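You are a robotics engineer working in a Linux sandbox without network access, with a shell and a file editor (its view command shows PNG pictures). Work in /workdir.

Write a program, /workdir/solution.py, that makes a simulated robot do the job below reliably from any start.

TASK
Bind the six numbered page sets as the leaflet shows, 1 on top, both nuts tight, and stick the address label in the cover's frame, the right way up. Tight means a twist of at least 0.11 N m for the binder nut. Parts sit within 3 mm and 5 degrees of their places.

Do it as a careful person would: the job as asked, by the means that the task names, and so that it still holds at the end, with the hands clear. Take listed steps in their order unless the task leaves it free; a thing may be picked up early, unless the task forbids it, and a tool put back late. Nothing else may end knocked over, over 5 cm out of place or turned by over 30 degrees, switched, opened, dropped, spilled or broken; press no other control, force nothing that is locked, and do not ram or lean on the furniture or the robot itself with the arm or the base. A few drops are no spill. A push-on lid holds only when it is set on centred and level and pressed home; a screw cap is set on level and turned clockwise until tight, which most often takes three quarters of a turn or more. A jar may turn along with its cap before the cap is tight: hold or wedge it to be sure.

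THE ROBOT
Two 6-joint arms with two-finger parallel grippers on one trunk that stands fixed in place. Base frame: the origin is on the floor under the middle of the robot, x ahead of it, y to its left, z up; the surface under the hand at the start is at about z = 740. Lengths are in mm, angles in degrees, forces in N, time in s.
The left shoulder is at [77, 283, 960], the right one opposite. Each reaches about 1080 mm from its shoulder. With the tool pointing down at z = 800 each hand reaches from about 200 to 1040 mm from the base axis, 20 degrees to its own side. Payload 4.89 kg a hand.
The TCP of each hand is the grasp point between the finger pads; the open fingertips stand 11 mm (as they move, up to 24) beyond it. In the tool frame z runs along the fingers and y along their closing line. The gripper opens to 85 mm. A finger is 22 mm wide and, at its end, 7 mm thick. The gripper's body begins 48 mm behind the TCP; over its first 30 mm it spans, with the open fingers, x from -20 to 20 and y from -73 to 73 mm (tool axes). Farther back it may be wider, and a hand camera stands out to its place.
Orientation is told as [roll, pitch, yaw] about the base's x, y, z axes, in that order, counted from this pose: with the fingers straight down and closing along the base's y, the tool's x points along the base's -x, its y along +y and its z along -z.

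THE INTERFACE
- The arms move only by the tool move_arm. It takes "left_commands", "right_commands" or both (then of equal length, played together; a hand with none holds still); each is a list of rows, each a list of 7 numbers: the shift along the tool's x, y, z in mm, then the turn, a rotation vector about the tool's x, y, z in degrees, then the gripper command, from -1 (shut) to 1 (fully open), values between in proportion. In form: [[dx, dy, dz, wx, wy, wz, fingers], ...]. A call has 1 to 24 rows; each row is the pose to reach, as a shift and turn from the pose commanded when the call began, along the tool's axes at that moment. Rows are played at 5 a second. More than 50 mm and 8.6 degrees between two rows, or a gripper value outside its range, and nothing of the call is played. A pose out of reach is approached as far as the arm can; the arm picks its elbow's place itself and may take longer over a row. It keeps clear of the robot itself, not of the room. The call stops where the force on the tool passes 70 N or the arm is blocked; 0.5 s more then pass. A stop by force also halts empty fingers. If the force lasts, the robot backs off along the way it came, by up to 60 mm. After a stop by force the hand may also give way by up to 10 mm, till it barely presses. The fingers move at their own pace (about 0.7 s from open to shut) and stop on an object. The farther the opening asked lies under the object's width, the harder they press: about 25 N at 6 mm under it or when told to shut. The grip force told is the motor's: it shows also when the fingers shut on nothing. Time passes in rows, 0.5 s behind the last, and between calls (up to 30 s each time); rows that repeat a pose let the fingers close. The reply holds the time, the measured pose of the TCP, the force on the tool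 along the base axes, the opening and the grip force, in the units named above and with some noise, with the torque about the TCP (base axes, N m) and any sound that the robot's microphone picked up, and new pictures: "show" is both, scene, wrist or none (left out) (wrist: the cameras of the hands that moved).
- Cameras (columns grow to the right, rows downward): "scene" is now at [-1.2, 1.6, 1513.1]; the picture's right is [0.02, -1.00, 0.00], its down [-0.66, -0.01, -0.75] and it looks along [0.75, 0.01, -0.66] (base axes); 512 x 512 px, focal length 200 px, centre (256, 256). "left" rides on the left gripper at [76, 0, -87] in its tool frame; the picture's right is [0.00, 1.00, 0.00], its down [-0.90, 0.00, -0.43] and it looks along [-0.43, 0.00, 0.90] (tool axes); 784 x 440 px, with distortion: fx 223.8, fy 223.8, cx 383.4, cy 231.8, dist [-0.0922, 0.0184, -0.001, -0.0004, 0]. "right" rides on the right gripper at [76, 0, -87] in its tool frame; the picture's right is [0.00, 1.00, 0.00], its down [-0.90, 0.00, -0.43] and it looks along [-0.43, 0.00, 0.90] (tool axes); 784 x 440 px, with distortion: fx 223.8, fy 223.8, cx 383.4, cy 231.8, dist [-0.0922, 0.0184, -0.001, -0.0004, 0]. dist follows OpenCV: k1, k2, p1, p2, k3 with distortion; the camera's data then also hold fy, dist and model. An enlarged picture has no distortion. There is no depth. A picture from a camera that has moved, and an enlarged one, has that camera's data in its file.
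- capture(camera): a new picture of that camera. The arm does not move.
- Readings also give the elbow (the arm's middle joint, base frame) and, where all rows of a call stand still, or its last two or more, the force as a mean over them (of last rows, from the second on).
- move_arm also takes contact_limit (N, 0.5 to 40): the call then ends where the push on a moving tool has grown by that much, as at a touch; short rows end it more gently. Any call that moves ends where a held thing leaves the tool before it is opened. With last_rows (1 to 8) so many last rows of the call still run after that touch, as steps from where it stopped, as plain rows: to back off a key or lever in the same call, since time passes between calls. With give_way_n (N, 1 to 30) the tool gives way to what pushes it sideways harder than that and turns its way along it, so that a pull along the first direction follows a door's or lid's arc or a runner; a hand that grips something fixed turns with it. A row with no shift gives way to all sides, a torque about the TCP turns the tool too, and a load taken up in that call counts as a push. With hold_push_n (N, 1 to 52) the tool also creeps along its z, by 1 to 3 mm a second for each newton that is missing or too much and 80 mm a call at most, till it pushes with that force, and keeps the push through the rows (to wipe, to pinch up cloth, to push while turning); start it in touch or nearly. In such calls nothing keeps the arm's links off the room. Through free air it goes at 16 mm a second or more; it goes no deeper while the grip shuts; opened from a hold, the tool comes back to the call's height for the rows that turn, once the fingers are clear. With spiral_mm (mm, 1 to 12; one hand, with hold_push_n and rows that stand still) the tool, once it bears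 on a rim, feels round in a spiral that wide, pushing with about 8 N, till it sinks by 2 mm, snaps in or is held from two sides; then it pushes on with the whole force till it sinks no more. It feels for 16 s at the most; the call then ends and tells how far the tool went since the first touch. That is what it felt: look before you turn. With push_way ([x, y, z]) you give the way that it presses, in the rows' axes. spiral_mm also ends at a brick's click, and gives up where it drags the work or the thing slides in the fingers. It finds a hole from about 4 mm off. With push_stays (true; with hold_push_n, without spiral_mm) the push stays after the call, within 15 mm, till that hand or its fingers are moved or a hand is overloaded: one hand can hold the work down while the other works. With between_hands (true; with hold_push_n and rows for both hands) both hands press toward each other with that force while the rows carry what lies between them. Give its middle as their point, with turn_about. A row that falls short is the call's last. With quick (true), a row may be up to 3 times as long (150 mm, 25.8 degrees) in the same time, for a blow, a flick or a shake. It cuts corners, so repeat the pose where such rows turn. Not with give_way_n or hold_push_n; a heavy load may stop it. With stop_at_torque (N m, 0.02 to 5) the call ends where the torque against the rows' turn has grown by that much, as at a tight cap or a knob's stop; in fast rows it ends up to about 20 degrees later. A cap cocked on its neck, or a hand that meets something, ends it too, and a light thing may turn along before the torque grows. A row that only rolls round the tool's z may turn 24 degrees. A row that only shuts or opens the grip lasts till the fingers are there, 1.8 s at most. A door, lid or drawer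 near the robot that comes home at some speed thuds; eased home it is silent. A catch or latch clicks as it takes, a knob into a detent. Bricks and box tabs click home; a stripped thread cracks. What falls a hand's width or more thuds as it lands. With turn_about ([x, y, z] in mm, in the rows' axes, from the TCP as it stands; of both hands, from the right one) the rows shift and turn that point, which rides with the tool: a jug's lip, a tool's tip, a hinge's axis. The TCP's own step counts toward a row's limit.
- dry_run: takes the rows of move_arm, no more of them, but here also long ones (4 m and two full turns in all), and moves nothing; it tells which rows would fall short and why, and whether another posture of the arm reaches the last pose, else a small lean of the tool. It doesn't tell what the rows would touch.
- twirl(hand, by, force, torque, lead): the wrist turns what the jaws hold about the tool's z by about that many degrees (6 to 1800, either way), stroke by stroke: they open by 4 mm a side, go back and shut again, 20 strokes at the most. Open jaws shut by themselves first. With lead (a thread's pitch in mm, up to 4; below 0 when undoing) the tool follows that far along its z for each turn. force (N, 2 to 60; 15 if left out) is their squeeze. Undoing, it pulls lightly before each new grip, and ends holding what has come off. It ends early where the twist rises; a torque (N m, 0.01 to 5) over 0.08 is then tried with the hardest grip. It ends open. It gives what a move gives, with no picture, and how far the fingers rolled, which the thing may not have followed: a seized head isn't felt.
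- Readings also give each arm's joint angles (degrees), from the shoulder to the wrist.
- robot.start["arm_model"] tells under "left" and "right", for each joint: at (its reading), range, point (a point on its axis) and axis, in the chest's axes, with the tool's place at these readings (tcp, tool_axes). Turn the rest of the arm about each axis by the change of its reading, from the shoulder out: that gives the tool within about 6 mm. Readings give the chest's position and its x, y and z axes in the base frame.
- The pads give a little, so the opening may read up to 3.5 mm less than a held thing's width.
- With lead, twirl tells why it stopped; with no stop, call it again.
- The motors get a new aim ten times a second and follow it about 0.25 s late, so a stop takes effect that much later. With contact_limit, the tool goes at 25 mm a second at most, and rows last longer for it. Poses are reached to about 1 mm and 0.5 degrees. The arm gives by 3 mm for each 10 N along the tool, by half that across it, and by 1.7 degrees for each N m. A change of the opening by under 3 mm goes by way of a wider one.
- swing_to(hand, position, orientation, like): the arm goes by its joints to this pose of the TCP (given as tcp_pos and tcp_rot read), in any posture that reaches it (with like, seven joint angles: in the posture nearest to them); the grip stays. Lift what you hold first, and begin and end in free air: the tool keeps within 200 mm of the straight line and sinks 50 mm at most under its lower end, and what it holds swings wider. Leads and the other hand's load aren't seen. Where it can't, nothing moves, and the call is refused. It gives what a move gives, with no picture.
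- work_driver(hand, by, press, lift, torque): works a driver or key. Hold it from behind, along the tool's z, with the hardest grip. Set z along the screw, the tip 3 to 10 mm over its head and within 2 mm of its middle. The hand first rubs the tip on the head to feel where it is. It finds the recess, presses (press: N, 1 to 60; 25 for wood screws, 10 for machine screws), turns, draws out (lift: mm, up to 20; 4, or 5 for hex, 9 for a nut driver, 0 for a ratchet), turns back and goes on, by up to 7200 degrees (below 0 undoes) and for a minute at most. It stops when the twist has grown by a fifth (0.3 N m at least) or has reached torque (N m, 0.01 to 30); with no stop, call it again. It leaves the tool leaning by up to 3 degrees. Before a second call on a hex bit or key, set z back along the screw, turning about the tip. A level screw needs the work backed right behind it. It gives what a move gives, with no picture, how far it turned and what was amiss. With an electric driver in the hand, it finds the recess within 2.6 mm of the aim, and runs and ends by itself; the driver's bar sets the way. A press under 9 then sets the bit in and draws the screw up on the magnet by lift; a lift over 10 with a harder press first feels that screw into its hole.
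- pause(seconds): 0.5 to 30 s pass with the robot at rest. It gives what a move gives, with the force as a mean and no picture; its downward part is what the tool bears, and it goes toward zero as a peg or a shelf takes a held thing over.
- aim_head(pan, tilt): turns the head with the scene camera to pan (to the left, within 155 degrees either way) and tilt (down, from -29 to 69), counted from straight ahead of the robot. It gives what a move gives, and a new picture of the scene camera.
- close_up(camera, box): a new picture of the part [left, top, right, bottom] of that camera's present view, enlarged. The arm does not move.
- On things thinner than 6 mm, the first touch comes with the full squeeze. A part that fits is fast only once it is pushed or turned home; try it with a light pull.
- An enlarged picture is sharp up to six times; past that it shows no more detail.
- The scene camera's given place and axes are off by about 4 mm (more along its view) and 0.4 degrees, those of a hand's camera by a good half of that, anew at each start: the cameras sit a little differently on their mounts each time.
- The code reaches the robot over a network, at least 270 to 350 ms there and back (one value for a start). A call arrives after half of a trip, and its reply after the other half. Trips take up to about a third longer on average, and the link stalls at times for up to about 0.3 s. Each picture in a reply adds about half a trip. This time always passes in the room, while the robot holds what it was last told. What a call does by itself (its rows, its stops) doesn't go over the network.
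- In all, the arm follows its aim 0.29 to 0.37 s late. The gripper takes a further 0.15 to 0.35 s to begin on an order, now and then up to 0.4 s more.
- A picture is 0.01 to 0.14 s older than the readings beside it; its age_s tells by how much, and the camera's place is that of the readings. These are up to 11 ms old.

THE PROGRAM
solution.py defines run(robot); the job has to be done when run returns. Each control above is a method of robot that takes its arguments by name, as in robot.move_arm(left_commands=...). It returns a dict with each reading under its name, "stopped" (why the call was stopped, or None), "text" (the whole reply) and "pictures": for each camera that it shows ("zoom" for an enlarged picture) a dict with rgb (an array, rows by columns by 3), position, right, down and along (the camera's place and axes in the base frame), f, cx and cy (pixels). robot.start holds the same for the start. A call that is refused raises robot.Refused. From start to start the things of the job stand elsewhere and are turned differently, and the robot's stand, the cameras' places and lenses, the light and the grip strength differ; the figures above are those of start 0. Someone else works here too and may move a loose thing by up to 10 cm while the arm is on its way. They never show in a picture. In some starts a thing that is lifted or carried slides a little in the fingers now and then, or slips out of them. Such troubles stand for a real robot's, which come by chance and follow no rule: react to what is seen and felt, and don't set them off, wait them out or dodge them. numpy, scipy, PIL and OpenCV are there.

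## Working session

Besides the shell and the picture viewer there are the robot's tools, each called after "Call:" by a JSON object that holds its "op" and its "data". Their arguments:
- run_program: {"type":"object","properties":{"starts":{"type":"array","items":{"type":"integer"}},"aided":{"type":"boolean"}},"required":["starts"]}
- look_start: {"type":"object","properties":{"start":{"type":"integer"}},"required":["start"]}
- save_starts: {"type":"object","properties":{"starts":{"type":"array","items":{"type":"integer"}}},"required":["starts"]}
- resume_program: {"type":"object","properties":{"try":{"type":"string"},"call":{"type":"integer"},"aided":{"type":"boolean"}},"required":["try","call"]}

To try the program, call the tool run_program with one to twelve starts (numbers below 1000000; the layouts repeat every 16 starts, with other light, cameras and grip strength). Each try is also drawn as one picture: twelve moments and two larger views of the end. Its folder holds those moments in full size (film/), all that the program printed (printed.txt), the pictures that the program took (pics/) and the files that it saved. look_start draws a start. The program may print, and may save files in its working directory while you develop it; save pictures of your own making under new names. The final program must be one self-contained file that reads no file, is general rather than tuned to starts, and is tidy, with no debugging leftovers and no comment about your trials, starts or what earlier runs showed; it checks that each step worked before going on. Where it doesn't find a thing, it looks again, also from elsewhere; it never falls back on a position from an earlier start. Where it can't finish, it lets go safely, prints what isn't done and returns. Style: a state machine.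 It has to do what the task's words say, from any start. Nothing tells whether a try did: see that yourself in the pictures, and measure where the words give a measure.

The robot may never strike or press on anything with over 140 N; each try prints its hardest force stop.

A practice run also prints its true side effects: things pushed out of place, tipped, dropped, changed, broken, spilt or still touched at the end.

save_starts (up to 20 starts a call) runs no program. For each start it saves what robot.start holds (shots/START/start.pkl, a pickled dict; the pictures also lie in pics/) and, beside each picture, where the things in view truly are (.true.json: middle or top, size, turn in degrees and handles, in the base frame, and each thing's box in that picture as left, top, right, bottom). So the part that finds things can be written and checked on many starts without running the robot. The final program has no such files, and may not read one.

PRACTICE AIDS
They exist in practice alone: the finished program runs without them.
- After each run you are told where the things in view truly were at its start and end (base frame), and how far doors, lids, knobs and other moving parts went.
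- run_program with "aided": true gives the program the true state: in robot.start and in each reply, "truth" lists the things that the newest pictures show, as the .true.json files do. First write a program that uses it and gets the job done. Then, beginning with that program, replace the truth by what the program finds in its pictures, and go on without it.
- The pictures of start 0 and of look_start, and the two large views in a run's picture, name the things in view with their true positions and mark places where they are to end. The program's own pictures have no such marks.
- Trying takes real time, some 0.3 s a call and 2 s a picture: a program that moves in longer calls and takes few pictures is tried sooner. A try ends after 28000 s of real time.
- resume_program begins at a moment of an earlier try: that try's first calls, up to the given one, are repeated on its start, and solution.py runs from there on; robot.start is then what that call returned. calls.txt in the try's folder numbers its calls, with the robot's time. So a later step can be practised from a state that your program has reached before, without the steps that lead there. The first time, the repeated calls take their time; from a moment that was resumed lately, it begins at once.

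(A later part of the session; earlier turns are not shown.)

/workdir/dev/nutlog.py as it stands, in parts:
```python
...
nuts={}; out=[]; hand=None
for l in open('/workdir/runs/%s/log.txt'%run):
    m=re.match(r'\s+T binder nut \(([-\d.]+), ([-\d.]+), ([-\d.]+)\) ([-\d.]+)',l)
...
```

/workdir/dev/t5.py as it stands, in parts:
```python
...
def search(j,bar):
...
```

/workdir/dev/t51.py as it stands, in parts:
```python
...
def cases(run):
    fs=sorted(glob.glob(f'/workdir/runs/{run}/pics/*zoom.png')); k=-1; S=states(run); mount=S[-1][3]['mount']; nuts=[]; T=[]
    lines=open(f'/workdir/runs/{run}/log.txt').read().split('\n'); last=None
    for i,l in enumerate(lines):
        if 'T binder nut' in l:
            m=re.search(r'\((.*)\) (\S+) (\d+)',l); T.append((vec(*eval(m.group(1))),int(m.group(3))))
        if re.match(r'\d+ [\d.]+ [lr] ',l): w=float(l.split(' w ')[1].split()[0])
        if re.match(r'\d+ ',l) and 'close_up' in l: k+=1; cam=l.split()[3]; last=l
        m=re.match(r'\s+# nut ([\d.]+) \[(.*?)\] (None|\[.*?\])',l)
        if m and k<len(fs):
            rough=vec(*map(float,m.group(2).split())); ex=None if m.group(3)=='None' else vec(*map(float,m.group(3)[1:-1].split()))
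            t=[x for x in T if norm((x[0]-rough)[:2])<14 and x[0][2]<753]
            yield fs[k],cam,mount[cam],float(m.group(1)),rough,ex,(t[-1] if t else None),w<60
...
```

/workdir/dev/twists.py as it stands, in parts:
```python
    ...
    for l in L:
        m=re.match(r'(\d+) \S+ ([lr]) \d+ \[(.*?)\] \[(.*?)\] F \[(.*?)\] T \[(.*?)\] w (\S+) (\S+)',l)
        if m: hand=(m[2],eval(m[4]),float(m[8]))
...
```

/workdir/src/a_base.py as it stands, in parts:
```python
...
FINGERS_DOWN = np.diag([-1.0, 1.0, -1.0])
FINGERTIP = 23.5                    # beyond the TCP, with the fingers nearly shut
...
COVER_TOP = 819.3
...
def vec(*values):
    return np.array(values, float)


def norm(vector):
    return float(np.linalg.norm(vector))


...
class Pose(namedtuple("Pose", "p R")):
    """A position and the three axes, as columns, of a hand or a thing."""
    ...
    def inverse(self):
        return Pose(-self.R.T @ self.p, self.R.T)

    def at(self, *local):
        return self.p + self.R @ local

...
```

Call:
{"op": "run_program", "data": {"starts": [263,270,267,49,2002,2003,2004,2005,2006,2008,2009,2010], "aided": true}}

```text
start 263: the program crashed; ended at 2302 s after 1053 calls; force stops 0; side effects: none; picture: runs/067_start263/film.png
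truly, at the start (base frame, mm): red page set middle [755.0, 340.0, 839.0], turned -90.0 degrees; orange page set middle [857.0, 340.0, 851.0], turned -90.0 degrees; yellow page set middle [687.0, 340.0, 831.0], turned -90.0 degrees; green page set middle [823.0, 340.0, 847.0], turned -90.0 degrees; blue page set middle [721.0, 340.0, 835.0], turned -90.0 degrees; purple page set middle [789.0, 340.0, 843.0], turned -90.0 degrees; front cover middle [891.0, 340.0, 846.0], turned -90.0 degrees; address label middle [771.0, -290.0, 815.0], turned -98.0 degrees; clamp bar middle [705.0, 33.0, 744.0], turned 58.0 degrees; binder nut middle [778.0, -123.0, 746.0], turned 94.0 degrees; binder nut middle [726.0, -78.0, 746.0], turned -35.0 degrees; post binder middle [810.0, 50.0, 818.0], turned -90.0 degrees
truly, at the end (base frame, mm): red page set middle [803.0, 49.0, 816.0], turned -90.0 degrees; orange page set middle [803.0, 50.0, 814.0], turned -90.0 degrees; yellow page set middle [803.0, 49.0, 811.0], turned -90.0 degrees; green page set middle [803.0, 50.0, 809.0], turned -90.0 degrees; blue page set middle [803.0, 50.0, 807.0], turned -90.0 degrees; purple page set middle [803.0, 49.0, 804.0], turned -90.0 degrees; front cover middle [811.0, 50.0, 818.0], turned -90.0 degrees; address label middle [771.0, -290.0, 815.0], turned -98.0 degrees; clamp bar middle [874.0, 49.0, 824.0], turned 90.0 degrees; binder nut middle [856.0, 95.0, 828.0], turned -72.0 degrees; binder nut middle [874.0, 9.0, 835.0], turned -131.0 degrees; post binder middle [812.0, 49.0, 818.0], turned -90.0 degrees; leaflet middle [1032.0, -91.0, 873.0], turned -96.0 degrees
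turn_nut: the nut is not between the fingers
pick_nut: the nut is not to be found
pick_nut: the nut is not to be found
pick_nut: the nut is not to be found
too long

start 270: the program ran to its end; ended at 1278 s after 630 calls; force stops 0; side effects: none; picture: runs/067_start270/film.png
truly, at the start (base frame, mm): red page set middle [805.0, 190.0, 839.0], turned -90.0 degrees; orange page set middle [907.0, 190.0, 851.0], turned -90.0 degrees; yellow page set middle [737.0, 190.0, 831.0], turned -90.0 degrees; green page set middle [873.0, 190.0, 847.0], turned -90.0 degrees; blue page set middle [771.0, 190.0, 835.0], turned -90.0 degrees; purple page set middle [839.0, 190.0, 843.0], turned -90.0 degrees; front cover middle [941.0, 190.0, 846.0], turned -90.0 degrees; address label middle [724.0, -498.0, 815.0], turned -78.0 degrees; clamp bar middle [945.0, -340.0, 744.0], turned 67.0 degrees; binder nut middle [702.0, -345.0, 746.0], turned 89.0 degrees; binder nut middle [806.0, -264.0, 746.0], turned -93.0 degrees
truly, at the end (base frame, mm): red page set middle [850.0, -99.0, 816.0], turned -91.0 degrees; orange page set middle [851.0, -99.0, 814.0], turned -91.0 degrees; yellow page set middle [851.0, -99.0, 811.0], turned -91.0 degrees; green page set middle [851.0, -100.0, 809.0], turned -91.0 degrees; blue page set middle [851.0, -100.0, 807.0], turned -91.0 degrees; purple page set middle [851.0, -100.0, 804.0], turned -91.0 degrees; front cover middle [860.0, -99.0, 818.0], turned -91.0 degrees; address label middle [844.0, -99.0, 819.0], turned -91.0 degrees; clamp bar middle [921.0, -102.0, 824.0], turned 89.0 degrees; binder nut middle [921.0, -141.0, 834.0], turned 16.0 degrees; binder nut middle [922.0, -61.0, 834.0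], turned 165.0 degrees
pick_sheet: stopped in row 9 (left hand): the held thing left the tool; the commanded pose is now the measured one
The part has slipped out of the fingers.
The binder is bound and labelled.

start 267: the program ran to its end; ended at 1442 s after 732 calls; force stops 0; side effects: none; picture: runs/067_start267/film.png
truly, at the start (base frame, mm): red page set middle [805.0, 240.0, 839.0], turned -90.0 degrees; orange page set middle [907.0, 240.0, 851.0], turned -90.0 degrees; yellow page set middle [737.0, 240.0, 831.0], turned -90.0 degrees; green page set middle [873.0, 240.0, 847.0], turned -90.0 degrees; blue page set middle [771.0, 240.0, 835.0], turned -90.0 degrees; purple page set middle [839.0, 240.0, 843.0], turned -90.0 degrees; front cover middle [941.0, 240.0, 846.0], turned -90.0 degrees; address label middle [751.0, -423.0, 815.0], turned -68.0 degrees; clamp bar middle [940.0, -258.0, 744.0], turned -20.0 degrees; binder nut middle [722.0, -149.0, 746.0], turned -34.0 degrees; binder nut middle [788.0, -271.0, 746.0], turned 89.0 degrees; post binder middle [860.0, -50.0, 818.0], turned -90.0 degrees; label feeder middle [797.0, -404.0, 777.0], turned -68.0 degrees
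truly, at the end (base frame, mm): red page set middle [849.0, -48.0, 816.0], turned -92.0 degrees; orange page set middle [849.0, -48.0, 814.0], turned -92.0 degrees; yellow page set middle [849.0, -48.0, 811.0], turned -92.0 degrees; green page set middle [849.0, -50.0, 809.0], turned -92.0 degrees; blue page set middle [849.0, -50.0, 807.0], turned -92.0 degrees; purple page set middle [850.0, -50.0, 804.0], turned -92.0 degrees; front cover middle [857.0, -49.0, 818.0], turned -92.0 degrees; address label middle [841.0, -49.0, 819.0], turned -91.0 degrees; clamp bar middle [919.0, -51.0, 824.0], turned 88.0 degrees; binder nut middle [919.0, -92.0, 834.0], turned -117.0 degrees; binder nut middle [921.0, -12.0, 834.0], turned 54.0 degrees
pick_bar: the clamp bar has been moved
pick_bar: the fingers came down on something
The binder is bound and labelled.

start 49: the program ran to its end; ended at 2193 s after 1073 calls; force stops 0; side effects: none; picture: runs/067_start49/film.png
truly, at the start (base frame, mm): red page set middle [805.0, 390.0, 839.0], turned -90.0 degrees; orange page set middle [907.0, 390.0, 851.0], turned -90.0 degrees; yellow page set middle [737.0, 390.0, 831.0], turned -90.0 degrees; green page set middle [873.0, 390.0, 847.0], turned -90.0 degrees; blue page set middle [771.0, 390.0, 835.0], turned -90.0 degrees; purple page set middle [839.0, 390.0, 843.0], turned -90.0 degrees; front cover middle [941.0, 390.0, 846.0], turned -90.0 degrees; address label middle [835.0, -320.0, 815.0], turned -69.0 degrees; binder nut middle [751.0, -171.0, 746.0], turned -49.0 degrees; binder nut middle [740.0, -16.0, 746.0], turned -126.0 degrees; post binder middle [860.0, 100.0, 818.0], turned -90.0 degrees
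truly, at the end (base frame, mm): red page set middle [849.0, 100.0, 816.0], turned -90.0 degrees; orange page set middle [850.0, 100.0, 814.0], turned -90.0 degrees; yellow page set middle [850.0, 100.0, 811.0], turned -90.0 degrees; green page set middle [850.0, 100.0, 809.0], turned -90.0 degrees; blue page set middle [850.0, 100.0, 807.0], turned -90.0 degrees; purple page set middle [849.0, 100.0, 804.0], turned -90.0 degrees; front cover middle [859.0, 99.0, 818.0], turned -90.0 degrees; address label middle [835.0, -320.0, 815.0], turned -69.0 degrees; clamp bar middle [1011.0, 133.0, 744.0], turned 113.0 degrees; binder nut middle [751.0, -171.0, 746.0], turned -49.0 degrees; binder nut middle [740.0, -16.0, 746.0], turned -126.0 degrees
pick_bar: the clamp bar is not under the fingertips
pick_bar: the clamp bar is still out of reach
pick_bar: the clamp bar is still out of reach
pick_bar: the clamp bar is still out of reach
pick_bar: the clamp bar is still out of reach
pick_bar: the clamp bar is still out of reach
pick_bar: the clamp bar is still out of reach
pick_bar: the clamp bar is still out of reach
pick_bar: the clamp bar is still out of reach
pick_bar: the clamp bar is still out of reach
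Not done: clamp bar, nut, nut, label

start 2002: the program ran to its end; ended at 1308 s after 652 calls; force stops 0; side effects: none; picture: runs/067_start2002/film.png
truly, at the start (base frame, mm): red page set middle [755.0, 340.0, 839.0], turned -90.0 degrees; orange page set middle [857.0, 340.0, 851.0], turned -90.0 degrees; yellow page set middle [687.0, 340.0, 831.0], turned -90.0 degrees; green page set middle [823.0, 340.0, 847.0], turned -90.0 degrees; blue page set middle [721.0, 340.0, 835.0], turned -90.0 degrees; purple page set middle [789.0, 340.0, 843.0], turned -90.0 degrees; front cover middle [891.0, 340.0, 846.0], turned -90.0 degrees; address label middle [856.0, -332.0, 815.0], turned -94.0 degrees; clamp bar middle [688.0, 8.0, 744.0], turned -98.0 degrees; binder nut middle [933.0, -110.0, 746.0], turned -97.0 degrees; binder nut middle [792.0, -148.0, 746.0], turned 69.0 degrees; post binder middle [810.0, 50.0, 818.0], turned -90.0 degrees
truly, at the end (base frame, mm): red page set middle [803.0, 50.0, 816.0], turned -90.0 degrees; orange page set middle [802.0, 50.0, 814.0], turned -90.0 degrees; yellow page set middle [802.0, 50.0, 811.0], turned -90.0 degrees; green page set middle [803.0, 50.0, 809.0], turned -90.0 degrees; blue page set middle [803.0, 50.0, 807.0], turned -90.0 degrees; purple page set middle [803.0, 51.0, 804.0], turned -90.0 degrees; front cover middle [812.0, 50.0, 818.0], turned -90.0 degrees; address label middle [795.0, 50.0, 819.0], turned -92.0 degrees; clamp bar middle [874.0, 50.0, 824.0], turned -90.0 degrees; binder nut middle [874.0, 90.0, 834.0], turned 157.0 degrees; binder nut middle [874.0, 10.0, 834.0], turned -2.0 degrees
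pick_sheet: stopped in row 7 (left hand): the held thing left the tool; the commanded pose is now the measured one
The part has slipped out of the fingers.
The binder is bound and labelled.

start 2003: the program ran to its end; ended at 899 s after 460 calls; force stops 0; side effects: pb nut1 on the floor; picture: runs/067_start2003/film.png
truly, at the start (base frame, mm): red page set middle [755.0, 290.0, 839.0], turned -90.0 degrees; orange page set middle [857.0, 290.0, 851.0], turned -90.0 degrees; yellow page set middle [687.0, 290.0, 831.0], turned -90.0 degrees; green page set middle [823.0, 290.0, 847.0], turned -90.0 degrees; blue page set middle [721.0, 290.0, 835.0], turned -90.0 degrees; purple page set middle [789.0, 290.0, 843.0], turned -90.0 degrees; front cover middle [891.0, 290.0, 846.0], turned -90.0 degrees; address label middle [869.0, -389.0, 815.0], turned -84.0 degrees; clamp bar middle [921.0, -261.0, 744.0], turned -22.0 degrees; binder nut middle [721.0, -178.0, 746.0], turned 172.0 degrees; binder nut middle [788.0, -243.0, 746.0], turned 129.0 degrees
truly, at the end (base frame, mm): red page set middle [800.0, 2.0, 816.0], turned -90.0 degrees; orange page set middle [801.0, 2.0, 814.0], turned -90.0 degrees; yellow page set middle [800.0, 1.0, 811.0], turned -90.0 degrees; green page set middle [800.0, 1.0, 809.0], turned -90.0 degrees; blue page set middle [800.0, 2.0, 807.0], turned -90.0 degrees; purple page set middle [800.0, 1.0, 804.0], turned -90.0 degrees; front cover middle [809.0, 3.0, 818.0], turned -91.0 degrees; address label middle [869.0, -389.0, 815.0], turned -84.0 degrees; clamp bar middle [871.0, 1.0, 824.0], turned 90.0 degrees; binder nut middle [871.0, -39.0, 835.0], turned 131.0 degrees; binder nut middle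 [77.0, -624.0, 6.0], turned 12.0 degrees
right_nut: there is no room to turn the nut over
right_nut: there is no room to turn the nut over
right_nut: there is no room to turn the nut over
right_nut: there is no room to turn the nut over
right_nut: there is no room to turn the nut over
right_nut: there is no room to turn the nut over
right_nut: there is no room to turn the nut over
right_nut: there is no room to turn the nut over
right_nut: there is no room to turn the nut over
right_nut: there is no room to turn the nut over
Not done: nut, label

start 2004: the program ran to its end; ended at 1275 s after 637 calls; force stops 0; side effects: none; picture: runs/067_start2004/film.png
truly, at the start (base frame, mm): red page set middle [755.0, 290.0, 839.0], turned -90.0 degrees; orange page set middle [857.0, 290.0, 851.0], turned -90.0 degrees; yellow page set middle [687.0, 290.0, 831.0], turned -90.0 degrees; green page set middle [823.0, 290.0, 847.0], turned -90.0 degrees; blue page set middle [721.0, 290.0, 835.0], turned -90.0 degrees; purple page set middle [789.0, 290.0, 843.0], turned -90.0 degrees; front cover middle [891.0, 290.0, 846.0], turned -90.0 degrees; address label middle [872.0, -302.0, 815.0], turned -59.0 degrees; clamp bar middle [772.0, -367.0, 744.0], turned -105.0 degrees; binder nut middle [679.0, -270.0, 746.0], turned 58.0 degrees; binder nut middle [678.0, -109.0, 746.0], turned 84.0 degrees; post binder middle [810.0, 0.0, 818.0], turned -90.0 degrees
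truly, at the end (base frame, mm): red page set middle [802.0, 0.0, 816.0], turned -90.0 degrees; orange page set middle [802.0, 0.0, 814.0], turned -91.0 degrees; yellow page set middle [802.0, 0.0, 811.0], turned -90.0 degrees; green page set middle [802.0, -1.0, 809.0], turned -90.0 degrees; blue page set middle [801.0, -1.0, 807.0], turned -90.0 degrees; purple page set middle [802.0, -1.0, 804.0], turned -90.0 degrees; front cover middle [811.0, 0.0, 818.0], turned -91.0 degrees; address label middle [795.0, 1.0, 819.0], turned -90.0 degrees; clamp bar middle [872.0, -1.0, 824.0], turned -90.0 degrees; binder nut middle [873.0, 40.0, 834.0], turned -19.0 degrees; binder nut middle [873.0, -40.0, 834.0], turned -1.0 degrees
The binder is bound and labelled.

start 2005: the program ran to its end; ended at 1309 s after 659 calls; force stops 0; side effects: none; picture: runs/067_start2005/film.png
truly, at the start (base frame, mm): red page set middle [755.0, 290.0, 839.0], turned -90.0 degrees; orange page set middle [857.0, 290.0, 851.0], turned -90.0 degrees; yellow page set middle [687.0, 290.0, 831.0], turned -90.0 degrees; green page set middle [823.0, 290.0, 847.0], turned -90.0 degrees; blue page set middle [721.0, 290.0, 835.0], turned -90.0 degrees; purple page set middle [789.0, 290.0, 843.0], turned -90.0 degrees; front cover middle [891.0, 290.0, 846.0], turned -90.0 degrees; address label middle [889.0, -350.0, 815.0], turned -112.0 degrees; clamp bar middle [840.0, -222.0, 744.0], turned -5.0 degrees; binder nut middle [714.0, -103.0, 746.0], turned -109.0 degrees; binder nut middle [653.0, -236.0, 746.0], turned 125.0 degrees; post binder middle [810.0, 0.0, 818.0], turned -90.0 degrees
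truly, at the end (base frame, mm): red page set middle [803.0, 0.0, 816.0], turned -90.0 degrees; orange page set middle [803.0, 0.0, 814.0], turned -90.0 degrees; yellow page set middle [803.0, 1.0, 811.0], turned -90.0 degrees; green page set middle [803.0, -1.0, 809.0], turned -90.0 degrees; blue page set middle [803.0, 0.0, 807.0], turned -90.0 degrees; purple page set middle [803.0, 0.0, 804.0], turned -90.0 degrees; front cover middle [812.0, 0.0, 818.0], turned -90.0 degrees; address label middle [797.0, 0.0, 819.0], turned -90.0 degrees; clamp bar middle [873.0, -1.0, 824.0], turned 90.0 degrees; binder nut middle [873.0, -40.0, 834.0], turned 175.0 degrees; binder nut middle [873.0, 40.0, 834.0], turned 67.0 degrees
The binder is bound and labelled.

start 2006: the program ran to its end; ended at 1248 s after 625 calls; force stops 0; side effects: none; picture: runs/067_start2006/film.png
truly, at the start (base frame, mm): red page set middle [755.0, 340.0, 839.0], turned -90.0 degrees; orange page set middle [857.0, 340.0, 851.0], turned -90.0 degrees; yellow page set middle [687.0, 340.0, 831.0], turned -90.0 degrees; green page set middle [823.0, 340.0, 847.0], turned -90.0 degrees; blue page set middle [721.0, 340.0, 835.0], turned -90.0 degrees; purple page set middle [789.0, 340.0, 843.0], turned -90.0 degrees; front cover middle [891.0, 340.0, 846.0], turned -90.0 degrees; address label middle [810.0, -345.0, 815.0], turned -94.0 degrees; clamp bar middle [864.0, -174.0, 744.0], turned 7.0 degrees; binder nut middle [826.0, -108.0, 746.0], turned -107.0 degrees; binder nut middle [849.0, -242.0, 746.0], turned -44.0 degrees; post binder middle [810.0, 50.0, 818.0], turned -90.0 degrees
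truly, at the end (base frame, mm): red page set middle [803.0, 51.0, 816.0], turned -90.0 degrees; orange page set middle [803.0, 50.0, 814.0], turned -90.0 degrees; yellow page set middle [803.0, 51.0, 811.0], turned -90.0 degrees; green page set middle [802.0, 50.0, 809.0], turned -90.0 degrees; blue page set middle [802.0, 50.0, 807.0], turned -90.0 degrees; purple page set middle [803.0, 50.0, 804.0], turned -90.0 degrees; front cover middle [812.0, 51.0, 818.0], turned -90.0 degrees; address label middle [794.0, 51.0, 819.0], turned -90.0 degrees; clamp bar middle [874.0, 52.0, 824.0], turned -90.0 degrees; binder nut middle [874.0, 11.0, 834.0], turned 140.0 degrees; binder nut middle [874.0, 91.0, 834.0], turned -35.0 degrees
The binder is bound and labelled.

start 2008: the program ran to its end; ended at 1318 s after 654 calls; force stops 0; side effects: none; picture: runs/067_start2008/film.png
truly, at the start (base frame, mm): red page set middle [755.0, 340.0, 839.0], turned -90.0 degrees; orange page set middle [857.0, 340.0, 851.0], turned -90.0 degrees; yellow page set middle [687.0, 340.0, 831.0], turned -90.0 degrees; green page set middle [823.0, 340.0, 847.0], turned -90.0 degrees; blue page set middle [721.0, 340.0, 835.0], turned -90.0 degrees; purple page set middle [789.0, 340.0, 843.0], turned -90.0 degrees; front cover middle [891.0, 340.0, 846.0], turned -90.0 degrees; address label middle [851.0, -256.0, 815.0], turned -104.0 degrees; clamp bar middle [682.0, -250.0, 744.0], turned -51.0 degrees; binder nut middle [889.0, -137.0, 746.0], turned -102.0 degrees; binder nut middle [722.0, -109.0, 746.0], turned 57.0 degrees; post binder middle [810.0, 50.0, 818.0], turned -90.0 degrees; label feeder middle [899.0, -268.0, 777.0], turned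 -104.0 degrees
truly, at the end (base frame, mm): red page set middle [803.0, 51.0, 816.0], turned -90.0 degrees; orange page set middle [803.0, 51.0, 814.0], turned -90.0 degrees; yellow page set middle [803.0, 51.0, 811.0], turned -90.0 degrees; green page set middle [803.0, 51.0, 809.0], turned -90.0 degrees; blue page set middle [803.0, 51.0, 807.0], turned -90.0 degrees; purple page set middle [803.0, 51.0, 804.0], turned -90.0 degrees; front cover middle [812.0, 50.0, 818.0], turned -90.0 degrees; address label middle [796.0, 49.0, 819.0], turned -89.0 degrees; clamp bar middle [873.0, 50.0, 824.0], turned 90.0 degrees; binder nut middle [874.0, 91.0, 834.0], turned 132.0 degrees; binder nut middle [874.0, 11.0, 834.0], turned -24.0 degrees
The binder is bound and labelled.

start 2009: the program ran to its end; ended at 1178 s after 576 calls; force stops 0; side effects: none; picture: runs/067_start2009/film.png
truly, at the start (base frame, mm): red page set middle [755.0, 290.0, 839.0], turned -90.0 degrees; orange page set middle [857.0, 290.0, 851.0], turned -90.0 degrees; yellow page set middle [687.0, 290.0, 831.0], turned -90.0 degrees; green page set middle [823.0, 290.0, 847.0], turned -90.0 degrees; blue page set middle [721.0, 290.0, 835.0], turned -90.0 degrees; purple page set middle [789.0, 290.0, 843.0], turned -90.0 degrees; front cover middle [891.0, 290.0, 846.0], turned -90.0 degrees; address label middle [874.0, -375.0, 815.0], turned -105.0 degrees; clamp bar middle [712.0, -232.0, 744.0], turned 72.0 degrees; binder nut middle [816.0, -231.0, 746.0], turned -80.0 degrees; binder nut middle [752.0, -391.0, 746.0], turned -8.0 degrees
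truly, at the end (base frame, mm): red page set middle [802.0, -1.0, 816.0], turned -91.0 degrees; orange page set middle [802.0, 0.0, 814.0], turned -91.0 degrees; yellow page set middle [802.0, 0.0, 811.0], turned -91.0 degrees; green page set middle [801.0, 0.0, 809.0], turned -91.0 degrees; blue page set middle [801.0, 0.0, 807.0], turned -91.0 degrees; purple page set middle [802.0, 0.0, 804.0], turned -91.0 degrees; front cover middle [810.0, -1.0, 818.0], turned -91.0 degrees; address label middle [795.0, 0.0, 819.0], turned -91.0 degrees; clamp bar middle [872.0, -1.0, 824.0], turned 89.0 degrees; binder nut middle [873.0, 39.0, 834.0], turned -159.0 degrees; binder nut middle [872.0, -41.0, 834.0], turned -69.0 degrees
The binder is bound and labelled.

start 2010: the program ran to its end; ended at 1399 s after 681 calls; force stops 0; side effects: none; picture: runs/067_start2010/film.png
truly, at the start (base frame, mm): red page set middle [755.0, 90.0, 839.0], turned -90.0 degrees; orange page set middle [857.0, 90.0, 851.0], turned -90.0 degrees; yellow page set middle [687.0, 90.0, 831.0], turned -90.0 degrees; green page set middle [823.0, 90.0, 847.0], turned -90.0 degrees; blue page set middle [721.0, 90.0, 835.0], turned -90.0 degrees; purple page set middle [789.0, 90.0, 843.0], turned -90.0 degrees; front cover middle [891.0, 90.0, 846.0], turned -90.0 degrees; address label middle [743.0, -595.0, 815.0], turned -75.0 degrees; clamp bar middle [931.0, -78.0, 744.0], turned 104.0 degrees; binder nut middle [843.0, -450.0, 746.0], turned -95.0 degrees; binder nut middle [765.0, -377.0, 746.0], turned 75.0 degrees; post binder middle [810.0, -200.0, 818.0], turned -90.0 degrees
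truly, at the end (base frame, mm): red page set middle [801.0, -200.0, 816.0], turned -91.0 degrees; orange page set middle [801.0, -199.0, 814.0], turned -91.0 degrees; yellow page set middle [801.0, -199.0, 811.0], turned -91.0 degrees; green page set middle [801.0, -199.0, 809.0], turned -91.0 degrees; blue page set middle [801.0, -200.0, 807.0], turned -91.0 degrees; purple page set middle [801.0, -201.0, 804.0], turned -91.0 degrees; front cover middle [810.0, -200.0, 818.0], turned -91.0 degrees; address label middle [796.0, -200.0, 819.0], turned -90.0 degrees; clamp bar middle [872.0, -201.0, 824.0], turned 89.0 degrees; binder nut middle [871.0, -241.0, 834.0], turned 178.0 degrees; binder nut middle [872.0, -161.0, 834.0], turned 4.0 degrees
The binder is bound and labelled.
```

```bash
cd /workdir; f=runs/067_start263/log.txt; n=$(grep -n "SETBACK turn_nut" $f | head -1 | cut -d: -f1); sed -n "$((n-75)),$((n+45))p" $f | grep -v -E "pause|page set|T (address|leaflet|label|front|clamp|post)" | cut -c1-210
```

```text
422 882.5 close_up scene
423 882.5 close_up scene
424 882.5 close_up scene
   # candidate 1.991 [ 783.5  -122.76  749.1 ] 0.0
425 888.9 r 16 [734.3, -143.0, 854.6] [14.4, 23.0, -124.9] F [-1.0, 0.6, 0.1] T [-0.01, 0.0, 0.03] w 85.4 0.1 
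427 890.2 close_up right [734.2, -143.0, 854.2] [14.5, 23.0, -124.9]
   # nut 1.935 [ 778.36 -122.84  751.  ]
   # nut scores 0.407 0.893 1.385
   # found 0 [ 778.32 -122.75  753.  ] 0.0
428 895.2 r 16 [558.5, -421.4, 1218.8] [0.3, -0.1, 0.1] F [0.0, 0.3, -1.0] T [-0.03, 0.03, -0.02] w 85.4 0.1 
429 899.6 l 17 [772.4, -117.9, 914.8] [-0.2, 0.0, -67.0] F [0.2, -0.4, 0.4] T [0.0, -0.02, -0.01] w 37.9 0.0 
430 901.5 l 4 [777.9, -122.3, 820.7] [-0.1, -0.1, -67.0] F [0.0, 0.2, 0.1] T [0.04, 0.01, 0.0] w 37.9 0.1 
432 902.8 close_up left [777.9, -122.3, 820.6] [0.0, -0.1, -67.0]
   # nut 1.992 [ 777.92 -123.19  751.  ]
   # nut scores 0.512 0.766 1.46
   # found 0 [ 777.72 -122.57  753.  ] 0.0
433 904.7 l 1 [777.5, -122.2, 785.5] [0.0, -0.1, -67.0] F [0.6, 0.4, -1.0] T [0.01, -0.03, 0.01] w 37.9 0.1 
434 906.7 l 5 [777.7, -122.3, 764.7] [0.0, -0.1, -67.0] F [0.1, 0.7, -0.6] T [-0.01, -0.02, 0.01] w 37.9 0.0 
435 908.8 l 2 [777.6, -122.3, 764.6] [0.0, -0.1, -67.0] F [0.9, -0.3, 0.0] T [-0.03, 0.0, 0.01] w 22.3 33.6 
      T binder nut (778.0, -123.0, 747.0) 89.0 1 [740.0, 753.0]
436 911.3 l 7 [771.6, -118.0, 914.7] [0.0, -0.1, -67.0] F [0.1, 1.3, 0.8] T [0.02, -0.02, 0.02] w 22.3 34.0 
      T binder nut (772.0, -118.0, 897.0) 89.0 1 [890.0, 903.0]
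== set_nut after call 436
437 913.6 l 6 [817.9, 89.3, 948.2] [0.0, 0.0, -22.3] F [-0.1, 0.1, -0.5] T [-0.01, 0.0, -0.01] w 22.0 33.9 
      T binder nut (818.0, 89.0, 935.0) 135.0 0 [929.0, 942.0]
438 915.4 l 4 [819.3, 90.2, 853.5] [0.1, 0.1, -22.3] F [0.3, 0.7, -0.4] T [-0.03, -0.02, 0.0] w 22.0 33.6 
      T binder nut (820.0, 90.0, 841.0) 135.0 0 [834.0, 847.0]
439 917.8 l 9 [819.1, 89.8, 843.4] [0.1, 0.1, -22.3] F [0.6, -0.3, 0.8] T [0.01, -0.01, -0.02] w 22.0 33.8 stopped in row 8 (left hand): the force on the tool changed by as much as was asked; the commanded pose
      T binder nut (820.0, 89.0, 830.0) 135.0 0 [824.0, 837.0]
      T binder nut (873.0, 9.0, 834.0) -131.0 0 [828.0, 841.0]
440 919.1 l 1 [819.0, 89.8, 845.1] [0.1, 0.1, -22.3] F [-0.1, 0.1, -0.8] T [0.0, 0.02, -0.01] w 22.0 34.0 
      T binder nut (820.0, 89.0, 832.0) 135.0 0 [825.0, 839.0]
442 920.4 close_up left [819.0, 89.8, 845.2] [0.1, 0.1, -22.3]
   # nut in hand 0.5 0.786 [ 0.92 -2.66  0.  ]
443 922.6 l 3 [870.1, 91.1, 878.0] [0.1, 0.1, -22.3] F [0.2, 0.5, -0.7] T [0.0, 0.0, -0.01] w 22.0 33.8 
      T binder nut (870.0, 91.0, 865.0) 135.0 0 [858.0, 871.0]
444 923.9 l 1 [871.1, 91.4, 869.0] [0.1, 0.1, -21.8] F [0.2, 0.2, 0.0] T [-0.02, -0.02, 0.0] w 22.0 33.7 
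      T binder nut (872.0, 91.0, 856.0) 136.0 0 [849.0, 862.0]
445 925.2 l 1 [871.0, 91.1, 863.7] [0.1, 0.1, -21.8] F [-0.5, -0.6, -0.7] T [0.01, 0.02, -0.02] w 22.0 33.7 
      T binder nut (872.0, 91.0, 850.0) 136.0 0 [844.0, 857.0]
   # settled [-0.15 -0.23  0.41]
446 927.4 l 6 [871.2, 90.9, 856.0] [0.1, 0.0, -21.8] F [0.1, -0.6, 0.4] T [-0.02, -0.02, 0.01] w 22.0 34.0 stopped in row 6 (left hand): the force on the tool changed by as much as was asked; the commanded pose
      T binder nut (872.0, 91.0, 843.0) 136.0 0 [836.0, 849.0]
   # sunk 4.1 [ 0.39  0.01 -1.1 ]
   # sunk 4.1 [ 0.39  0.01 -1.1 ]
447 929.3 l 2 [871.1, 90.9, 856.0] [0.1, 0.1, -21.8] F [0.0, 0.1, -0.4] T [0.0, 0.0, 0.0] w 38.0 0.1 
      T binder nut (870.0, 92.0, 842.0) 136.0 16 [832.0, 851.0]
448 930.7 l 2 [871.4, 90.9, 909.7] [0.1, 0.0, -21.8] F [0.2, 0.4, 0.7] T [-0.01, -0.05, 0.01] w 38.0 0.1 
== check_post after call 448
449 934.6 l 14 [560.8, 420.3, 1220.1] [0.0, -0.1, -0.1] F [-0.4, 0.6, 0.4] T [-0.03, 0.02, -0.01] w 38.0 0.1 
450 939.0 r 16 [815.9, 22.1, 955.7] [16.1, 25.4, -116.1] F [0.0, -0.7, 0.0] T [-0.02, 0.02, 0.0] w 85.4 0.1 
452 940.4 close_up right [815.9, 22.0, 955.8] [16.1, 25.4, -116.0]
   # nut on post 1.152 0.897 [-4.31  4.77  0.  ] [-3.76  4.1   0.  ]
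== turn_nut after call 452
453 945.3 r 16 [559.0, -421.6, 1219.4] [0.1, -0.4, -0.1] F [-0.3, -0.5, -0.3] T [0.01, -0.01, -0.02] w 85.4 0.0 
454 949.2 l 14 [869.1, 93.2, 912.4] [0.1, 0.0, 90.6] F [-0.3, 0.6, 0.2] T [-0.01, 0.02, -0.01] w 38.0 0.1 
455 950.5 l 1 [869.0, 95.1, 878.6] [0.2, 0.1, 90.6] F [0.1, 1.2, 0.3] T [0.0, 0.04, -0.01] w 38.0 0.1 
456 952.7 l 6 [869.2, 94.3, 858.6] [0.2, 0.1, 90.6] F [-0.5, -1.0, 0.2] T [0.02, 0.01, -0.01] w 38.0 0.1 
457 954.6 l 2 [869.2, 94.3, 858.6] [0.2, 0.1, 90.6] F [0.5, -0.2, 0.0] T [-0.03, -0.01, 0.02] w 24.8 33.4 
      T binder nut (869.0, 92.0, 842.0) 136.0 14 [832.0, 851.0]
458 960.4 l 24 [868.8, 94.2, 858.1] [0.0, 0.0, -95.7] F [0.6, 1.3, 0.5] T [0.02, -0.04, -0.02] w 23.6 34.0 
      T binder nut (869.0, 96.0, 843.0) -39.0 8 [835.0, 852.0]
459 962.8 l 7 [869.0, 94.4, 857.6] [0.0, -0.1, -134.3] F [0.2, -0.8, 0.1] T [-0.02, 0.0, 0.0] w 23.6 34.2 
      T binder nut (870.0, 96.0, 843.0) -78.0 8 [834.0, 852.0]
460 964.6 l 2 [868.9, 94.4, 857.7] [0.0, 0.0, -134.3] F [-0.7, -0.3, 0.8] T [-0.02, 0.02, 0.02] w 38.1 0.0 
      T binder nut (862.0, 96.0, 834.0) -73.0 32 [820.0, 848.0]
461 968.5 l 14 [868.8, 94.8, 857.9] [-0.4, -0.2, 90.4] F [0.0, -0.4, -0.1] T [-0.01, -0.03, 0.0] w 38.1 0.0 
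      T binder nut (858.0, 95.0, 830.0) -83.0 61 [813.0, 847.0]
462 970.5 l 2 [868.4, 94.8, 865.1] [-0.4, -0.2, 90.3] F [-2.4, 0.4, 12.2] T [0.02, 0.08, 0.01] w 0.0 25.8 
      T binder nut (861.0, 95.0, 835.0) -69.0 7 [827.0, 843.0]
      T binder nut (874.0, 9.0, 834.0) -131.0 0 [828.0, 841.0]
!! SETBACK turn_nut the nut is not between the fingers
== recover after call 462
464 975.0 l 8 [869.0, 94.5, 972.2] [-0.4, -0.2, 90.4] F [0.5, 0.5, 0.6] T [-0.02, 0.03, 0.02] w 0.0 25.9 
      T binder nut (856.0, 95.0, 828.0) -72.0 32 [814.0, 842.0]
      T binder nut (874.0, 9.0, 835.0) -131.0 0 [828.0, 841.0]
== check_post after call 464
465 978.8 l 13 [558.6, 420.4, 1219.7] [0.0, 0.1, 0.0] F [0.9, 1.0, 0.2] T [0.0, 0.01, -0.02] w 0.0 26.0 
466 982.8 r 15 [810.0, 25.2, 956.0] [16.1, 25.4, -115.6] F [-0.1, 0.5, -0.1] T [-0.02, -0.01, 0.01] w 85.4 0.0 
468 984.2 close_up right [809.9, 25.0, 955.9] [16.2, 25.6, -115.5]
   # nut on post 0.351 0.004 [ 2.06 13.02  0.  ] [ 2.25 10.02  0.  ]
   # tip 2.029 [ 4.6 -4.6  0. ]
== pick_nut after call 468
469 988.7 r 15 [559.3, -419.5, 1218.3] [0.4, -0.3, -0.1] F [0.4, 0.5, 0.2] T [0.0, 0.02, 0.06] w 85.4 0.0 
470 988.7 close_up scene
471 988.7 close_up scene
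472 988.7 close_up scene
473 988.7 close_up scene
   # candidate 0.877 [ 773.46 -286.88  816.  ] -9.0
474 995.1 r 15 [736.2, 19.1, 950.2] [16.1, 25.7, -113.8] F [0.2, 0.2, 0.2] T [-0.02, 0.02, -0.03] w 85.4 0.1 
476 996.5 close_up right [736.5, 18.9, 950.1] [16.2, 25.8, -113.7]
   # on cover 1.513 [728.28 130.28 828.4 ]
477 1001.1 r 15 [559.4, -418.8, 1219.3] [0.4, -0.3, -0.1] F [-1.1, 0.6, -0.2] T [-0.02, -0.01, -0.01] w 85.4 0.0 
478 1006.6 l 22 [679.3, 153.5, 934.8] [14.6, 23.1, -170.2] F [0.3, 0.0, 0.3] T [-0.02, 0.02, -0.06] w 85.3 0.0 
480 1007.9 close_up left [679.3, 153.7, 934.8] [14.6, 23.1, -170.1]
   # nut 0.149 [734.33 140.34 830.3 ]
481 1013.2 l 19 [707.2, 140.3, 945.7] [-0.1, -9.1, -23.5] F [-0.1, 0.4, 0.2] T [-0.01, 0.0, 0.01] w 85.3 0.1 
483 1014.7 close_up left [707.2, 140.3, 945.5] [-0.1, -9.1, -23.5]
   # nut 0.155 [727.21 120.27 830.3 ]
484 1018.4 l 11 [560.7, 421.0, 1219.7] [0.1, -0.2, -0.2] F [0.7, 0.2, 0.1] T [-0.01, 0.0, 0.0] w 85.3 0.0 
485 1018.4 close_up scene
486 1018.4 close_up scene
487 1018.4 close_up scene
488 1018.4 close_up scene
   # candidate 1.255 [1086.76  746.29  749.1 ] 0.0
489 1025.1 l 17 [1026.6, 729.3, 852.2] [16.2, 25.5, -128.4] F [-0.1, 0.8, 0.5] T [-0.04, 0.01, -0.04] w 85.3 0.0 
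491 1026.5 close_up left [1026.8, 729.2, 852.5] [16.3, 25.6, -128.3]
   # nut 0.73 [1130.76  766.48  751.  ]
492 1031.9 l 19 [1023.0, 726.0, 847.9] [0.1, -29.7, 17.6] F [0.3, -0.3, 0.4] T [-0.02, 0.02, 0.04] w 85.3 0.1 
494 1033.3 close_up left [1023.1, 726.1, 848.2] [0.1, -29.7, 17.5]
```

```bash
cd /workdir; f=runs/067_start2003/log.txt; n=$(grep -n "SETBACK right_nut" $f | head -1 | cut -d: -f1); sed -n "$((n-62)),$((n))p" $f | grep -v -E "pause|page set|T (address|leaflet|label|front|clamp|post)" | cut -c1-180; echo; f=runs/067_start49/log.txt; n=$(grep -n "== pick_bar" $f | head -1 | cut -d: -f1); sed -n "$n,$((n+200))p" $f | grep -E "drag|T clamp|SETBACK|clamp bar" | cut -c1-180
```

```text
391 739.8 r 4 [817.1, 42.0, 854.5] [-0.2, -9.8, 29.7] F [0.3, 0.2, -0.2] T [0.03, -0.04, 0.01] w 21.8 21.4 
      T binder nut (816.0, 41.0, 838.0) 142.0 0 [832.0, 845.0]
392 742.1 r 9 [816.9, 39.8, 844.9] [-0.2, -9.8, 29.7] F [-0.5, 0.0, 0.7] T [-0.02, -0.02, -0.01] w 21.8 21.7 stopped in row 8 (right hand): the force on the tool changed by as much
      T binder nut (871.0, -39.0, 834.0) 131.0 0 [828.0, 841.0]
      T binder nut (816.0, 39.0, 829.0) 142.0 0 [822.0, 836.0]
393 743.2 r 1 [816.9, 39.7, 847.0] [-0.2, -9.8, 29.7] F [0.5, -0.2, 0.4] T [-0.02, -0.01, 0.01] w 21.8 22.0 
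      T binder nut (816.0, 39.0, 831.0) 142.0 0 [824.0, 838.0]
395 744.5 close_up right [817.0, 39.7, 847.1] [-0.2, -9.8, 29.7]
   # nut in hand 0.8 0.892 [-0.66 -0.17  0.  ]
396 746.5 r 3 [869.5, 37.9, 878.5] [0.3, -10.0, 29.6] F [0.1, -0.4, 0.8] T [0.02, 0.0, -0.02] w 21.8 22.3 
      T binder nut (868.0, 37.0, 862.0) 142.0 1 [856.0, 869.0]
397 747.6 r 1 [871.4, 40.9, 871.0] [-0.3, -10.1, 29.3] F [0.2, 0.4, 0.5] T [-0.01, -0.01, 0.01] w 21.8 22.8 
      T binder nut (870.0, 40.0, 855.0) 142.0 1 [848.0, 862.0]
398 748.9 r 2 [871.2, 40.6, 864.9] [-0.2, -10.1, 29.3] F [0.3, 0.9, 0.5] T [0.0, -0.01, 0.05] w 21.8 22.2 
      T binder nut (870.0, 40.0, 849.0) 142.0 1 [842.0, 856.0]
399 750.0 r 1 [870.3, 40.6, 865.2] [-0.2, -10.1, 29.3] F [0.0, 0.0, -0.9] T [0.05, 0.02, 0.01] w 21.8 21.7 
      T binder nut (869.0, 40.0, 849.0) 142.0 1 [842.0, 856.0]
   # settled [ 0.24 -0.08  0.4 ]
400 751.9 r 6 [870.4, 40.5, 858.7] [-0.2, -10.1, 29.3] F [0.5, 0.1, 0.8] T [-0.05, -0.03, 0.02] w 21.8 21.9 stopped in row 5 (right hand): the force on the tool changed by as much 
      T binder nut (869.0, 40.0, 843.0) 142.0 1 [836.0, 849.0]
   # sunk 2.898 [-0.14 -0.02  0.1 ]
   # sunk 2.898 [-0.14 -0.02  0.1 ]
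401 753.6 r 2 [870.4, 40.5, 858.7] [-0.2, -10.1, 29.3] F [0.1, 0.0, 0.9] T [0.02, 0.02, 0.0] w 38.3 0.1 
      T binder nut (837.0, 40.0, 826.0) 48.0 180 [819.0, 832.0]
402 754.9 r 2 [871.2, 41.3, 913.2] [-0.3, -10.0, 29.3] F [-0.3, 0.0, 0.2] T [0.01, 0.01, -0.01] w 38.3 0.0 
== check_post after call 402
403 759.6 r 19 [813.2, -25.3, 957.8] [16.1, 25.8, -118.9] F [-0.2, -0.1, 0.1] T [-0.01, 0.03, 0.0] w 84.8 0.2 
405 760.9 close_up right [812.8, -25.3, 957.9] [16.2, 25.7, -118.8]
   # nut on post 0.428 -0.002 [-3.48  9.96  0.  ] [-3.91  6.97  0.  ]
   # tip 1.611 [ 0.15 -0.06  0.  ]
== pick_nut after call 405
406 765.5 r 16 [561.7, -421.0, 1221.6] [0.3, -0.3, 0.1] F [0.4, -0.8, -0.4] T [0.02, -0.01, -0.01] w 84.8 0.0 
407 765.5 close_up scene
408 765.5 close_up scene
409 765.5 close_up scene
410 765.5 close_up scene
   # candidate 0.744 [ 871.47 -389.34  816.  ] 6.0
411 771.3 r 15 [730.4, -27.8, 946.2] [16.0, 25.0, -116.1] F [0.3, 0.1, 0.2] T [0.01, 0.04, 0.04] w 84.8 0.0 
413 772.6 close_up right [730.5, -28.1, 946.2] [16.1, 25.1, -116.0]
   # on cover 1.692 [833.6   39.59 828.4 ]
414 777.0 r 15 [556.6, -421.6, 1219.3] [0.6, -0.1, 0.0] F [0.2, -1.0, -0.4] T [0.02, 0.03, 0.04] w 84.8 0.0 
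415 782.3 l 22 [786.7, 65.0, 934.8] [14.3, 23.1, -173.5] F [-0.5, 0.0, -0.1] T [0.0, 0.01, 0.0] w 85.0 0.1 
417 783.6 close_up left [787.1, 65.7, 934.3] [14.4, 23.1, -173.3]
   # nut 1.668 [835.54  41.56 830.3 ]
   # nut scores 2.47 0.779 1.19
   # found 180 [837.27  40.79 832.3 ] -0.998
418 790.3 l 22 [559.8, 418.1, 1220.0] [0.3, -0.1, 0.0] F [-1.2, 0.8, 0.3] T [-0.01, 0.01, 0.0] w 85.0 0.0 
419 794.2 r 14 [766.1, 37.3, 992.4] [-0.5, -48.0, 1.1] F [0.4, -0.3, 0.1] T [-0.02, 0.02, 0.01] w 38.0 0.1 
420 795.6 r 3 [767.4, 43.9, 900.3] [0.3, -48.1, 0.4] F [0.0, -0.2, -0.5] T [0.01, -0.04, 0.0] w 38.0 0.0 
421 797.0 r 2 [810.2, 42.2, 857.7] [-0.5, -47.9, 1.0] F [0.0, 0.3, 0.6] T [0.02, -0.03, 0.0] w 38.0 0.0 
422 798.9 r 5 [824.3, 38.9, 844.1] [-0.4, -48.0, 1.0] F [0.9, 0.6, 0.0] T [0.01, -0.03, 0.02] w 38.0 0.1 
423 800.5 r 2 [824.2, 38.8, 844.1] [-0.4, -48.0, 1.0] F [-0.8, -1.0, 0.5] T [0.0, -0.01, 0.01] w 24.1 21.4 
      T binder nut (837.0, 39.0, 826.0) 48.0 180 [819.0, 832.0]
424 803.0 r 8 [761.7, 39.9, 994.7] [-0.4, -48.0, 1.0] F [0.1, -0.7, 0.1] T [-0.01, 0.01, 0.02] w 24.1 21.3 
      T binder nut (775.0, 40.0, 976.0) 48.0 179 [969.0, 983.0]
== right_nut after call 424
425 806.8 r 14 [557.7, -422.0, 1215.8] [0.4, -0.1, -0.3] F [0.3, 0.4, -0.1] T [0.0, 0.02, 0.0] w 22.0 22.1 
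      T binder nut (552.0, -422.0, 1191.0) 77.0 125 [1175.0, 1207.0]
!! SETBACK right_nut there is no room to turn the nut over

   # clamp bar 0.863 [1080.58 -117.73  747.  ]
   # clamp bar 1.337 [1078.49 -114.37  747.  ]
   # clamp bar 1.961 [1002.06   55.24  747.  ]
   # drag right [1014.28   -9.52  770.77] [[   0.      0.      0.  ]
      T clamp bar (1010.0, 130.0, 744.0) 110.0 0 [740.0, 749.0]
!! SETBACK pick_bar the clamp bar is not under the fingertips
   # clamp bar 0.858 [1080.53 -117.9   747.  ]
   # clamp bar 1.328 [1077.96 -114.44  747.  ]
   # clamp bar 1.963 [1010.33  130.91  747.  ]
   # drag left [995.6  190.28 774.27] [[  0.     0.     0.  ]
      T clamp bar (999.0, 197.0, 744.0) 110.0 0 [740.0, 749.0]
      T clamp bar (998.0, 197.0, 744.0) 110.0 0 [740.0, 749.0]
   # clamp bar 0.858 [1080.64 -118.74  747.  ]
   # clamp bar 1.333 [1078.18 -114.33  747.  ]
   # clamp bar 1.962 [998.04 198.66 747.  ]
   # drag left [983.5  257.46 774.27] [[  0.     0.     0.  ]
      T clamp bar (1011.0, 130.0, 744.0) 110.0 0 [740.0, 749.0]
   # clamp bar 0.863 [1080.59 -118.33  747.  ]
   # clamp bar 1.338 [1078.13 -114.6   747.  ]
   # clamp bar 1.958 [1010.39  129.65  747.  ]
   # drag left [995.67 188.92 774.27] [[  0.     0.     0.  ]
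      T clamp bar (998.0, 198.0, 744.0) 110.0 0 [740.0, 749.0]
   # clamp bar 0.862 [1080.53 -118.06  747.  ]
   # clamp bar 1.328 [1078.   -114.23  747.  ]
   # clamp bar 1.965 [998.78 196.94 747.  ]
   # drag left [983.17 258.74 774.27] [[  0.     0.     0.  ]
!! SETBACK pick_bar the clamp bar is still out of reach
   # clamp bar 0.858 [1080.58 -118.    747.  ]
   # clamp bar 1.34 [1078.29 -114.36  747.  ]
```

```bash
cd /workdir/dev; cat > gauge.py <<'E'
from off import *
import re
rows=[]
def pose(l):
    m=re.findall(r'\[(.*?)\]',l); return Pose(vec(*eval(m[0])),Rotation.from_euler('xyz',eval(m[1]),degrees=True).as_matrix()@FINGERS_DOWN)
def nut(Ls,i,P):
    out=None
    for l in Ls[i+1:i+12]:
        if not l.startswith('      T'): break
        if 'binder nut' in l:
            c=vec(*eval(re.search(r'\((.*?)\)',l).group(1)))
            if norm(c-P.p)<40: out=P.inverse().at(*c),eval(re.search(r'\[(.*?)\]',l).group(1))[0]
    return out
for f in sorted(glob.glob('/workdir/runs/%s/log.txt'%sys.argv[1])):
    Ls=open(f).read().split('\n')
    for i,l in enumerate(Ls):
        if '# nut in hand' in l:
            js=[j for j in range(i-1,i-60,-1) if re.match(r'\d+ [\d.]+ [lr] ',Ls[j])]
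            j=js[1]; P=pose(Ls[j]); tip=min(P.at(x,0,FINGERTIP)[2] for x in(-11,11))-COVER_TOP
            n=nut(Ls,j,P); k=[k for k in range(i,min(len(Ls),i+90)) if '# sunk' in Ls[k] or 'SETBACK' in Ls[k]][0]
            j2=[j for j in range(k-1,k-60,-1) if re.match(r'\d+ [\d.]+ [lr] ',Ls[j])][0]; n2=nut(Ls,j2,pose(Ls[j2]))
            rows.append((round(tip,1),f.split('/')[-2],'tilt',round(math.degrees(math.acos(-P.R[2,2]))),l[16:].replace('  ',' ')[:32],'Fz',eval(re.search(r'F \[(.*?)\]',Ls[j]).group(1))[2],n and n[1],n and n2 and (n2[0]-n[0]).round(),n2 and n2[1],Ls[k][4:15]))
for r in sorted(rows,key=lambda r:r[0]): print(*r)
E
python3 gauge.py '0[56][6789]*' | awk 'NR<=42 || NR%6==0'
```

```text
Traceback (most recent call last):
  File "/workdir/dev/gauge.py", line 20, in <module>
    n=nut(Ls,j,P); k=[k for k in range(i,min(len(Ls),i+90)) if '# sunk' in Ls[k] or 'SETBACK' in Ls[k]][0]
                     ~~~~~~~~~~~~~~~~~~~~~~~~~~~~~~~~~~~~~~~~~~~~~~~~~~~~~~~~~~~~~~~~~~~~~~~~~~~~~~~~~~^^^
IndexError: list index out of range
```

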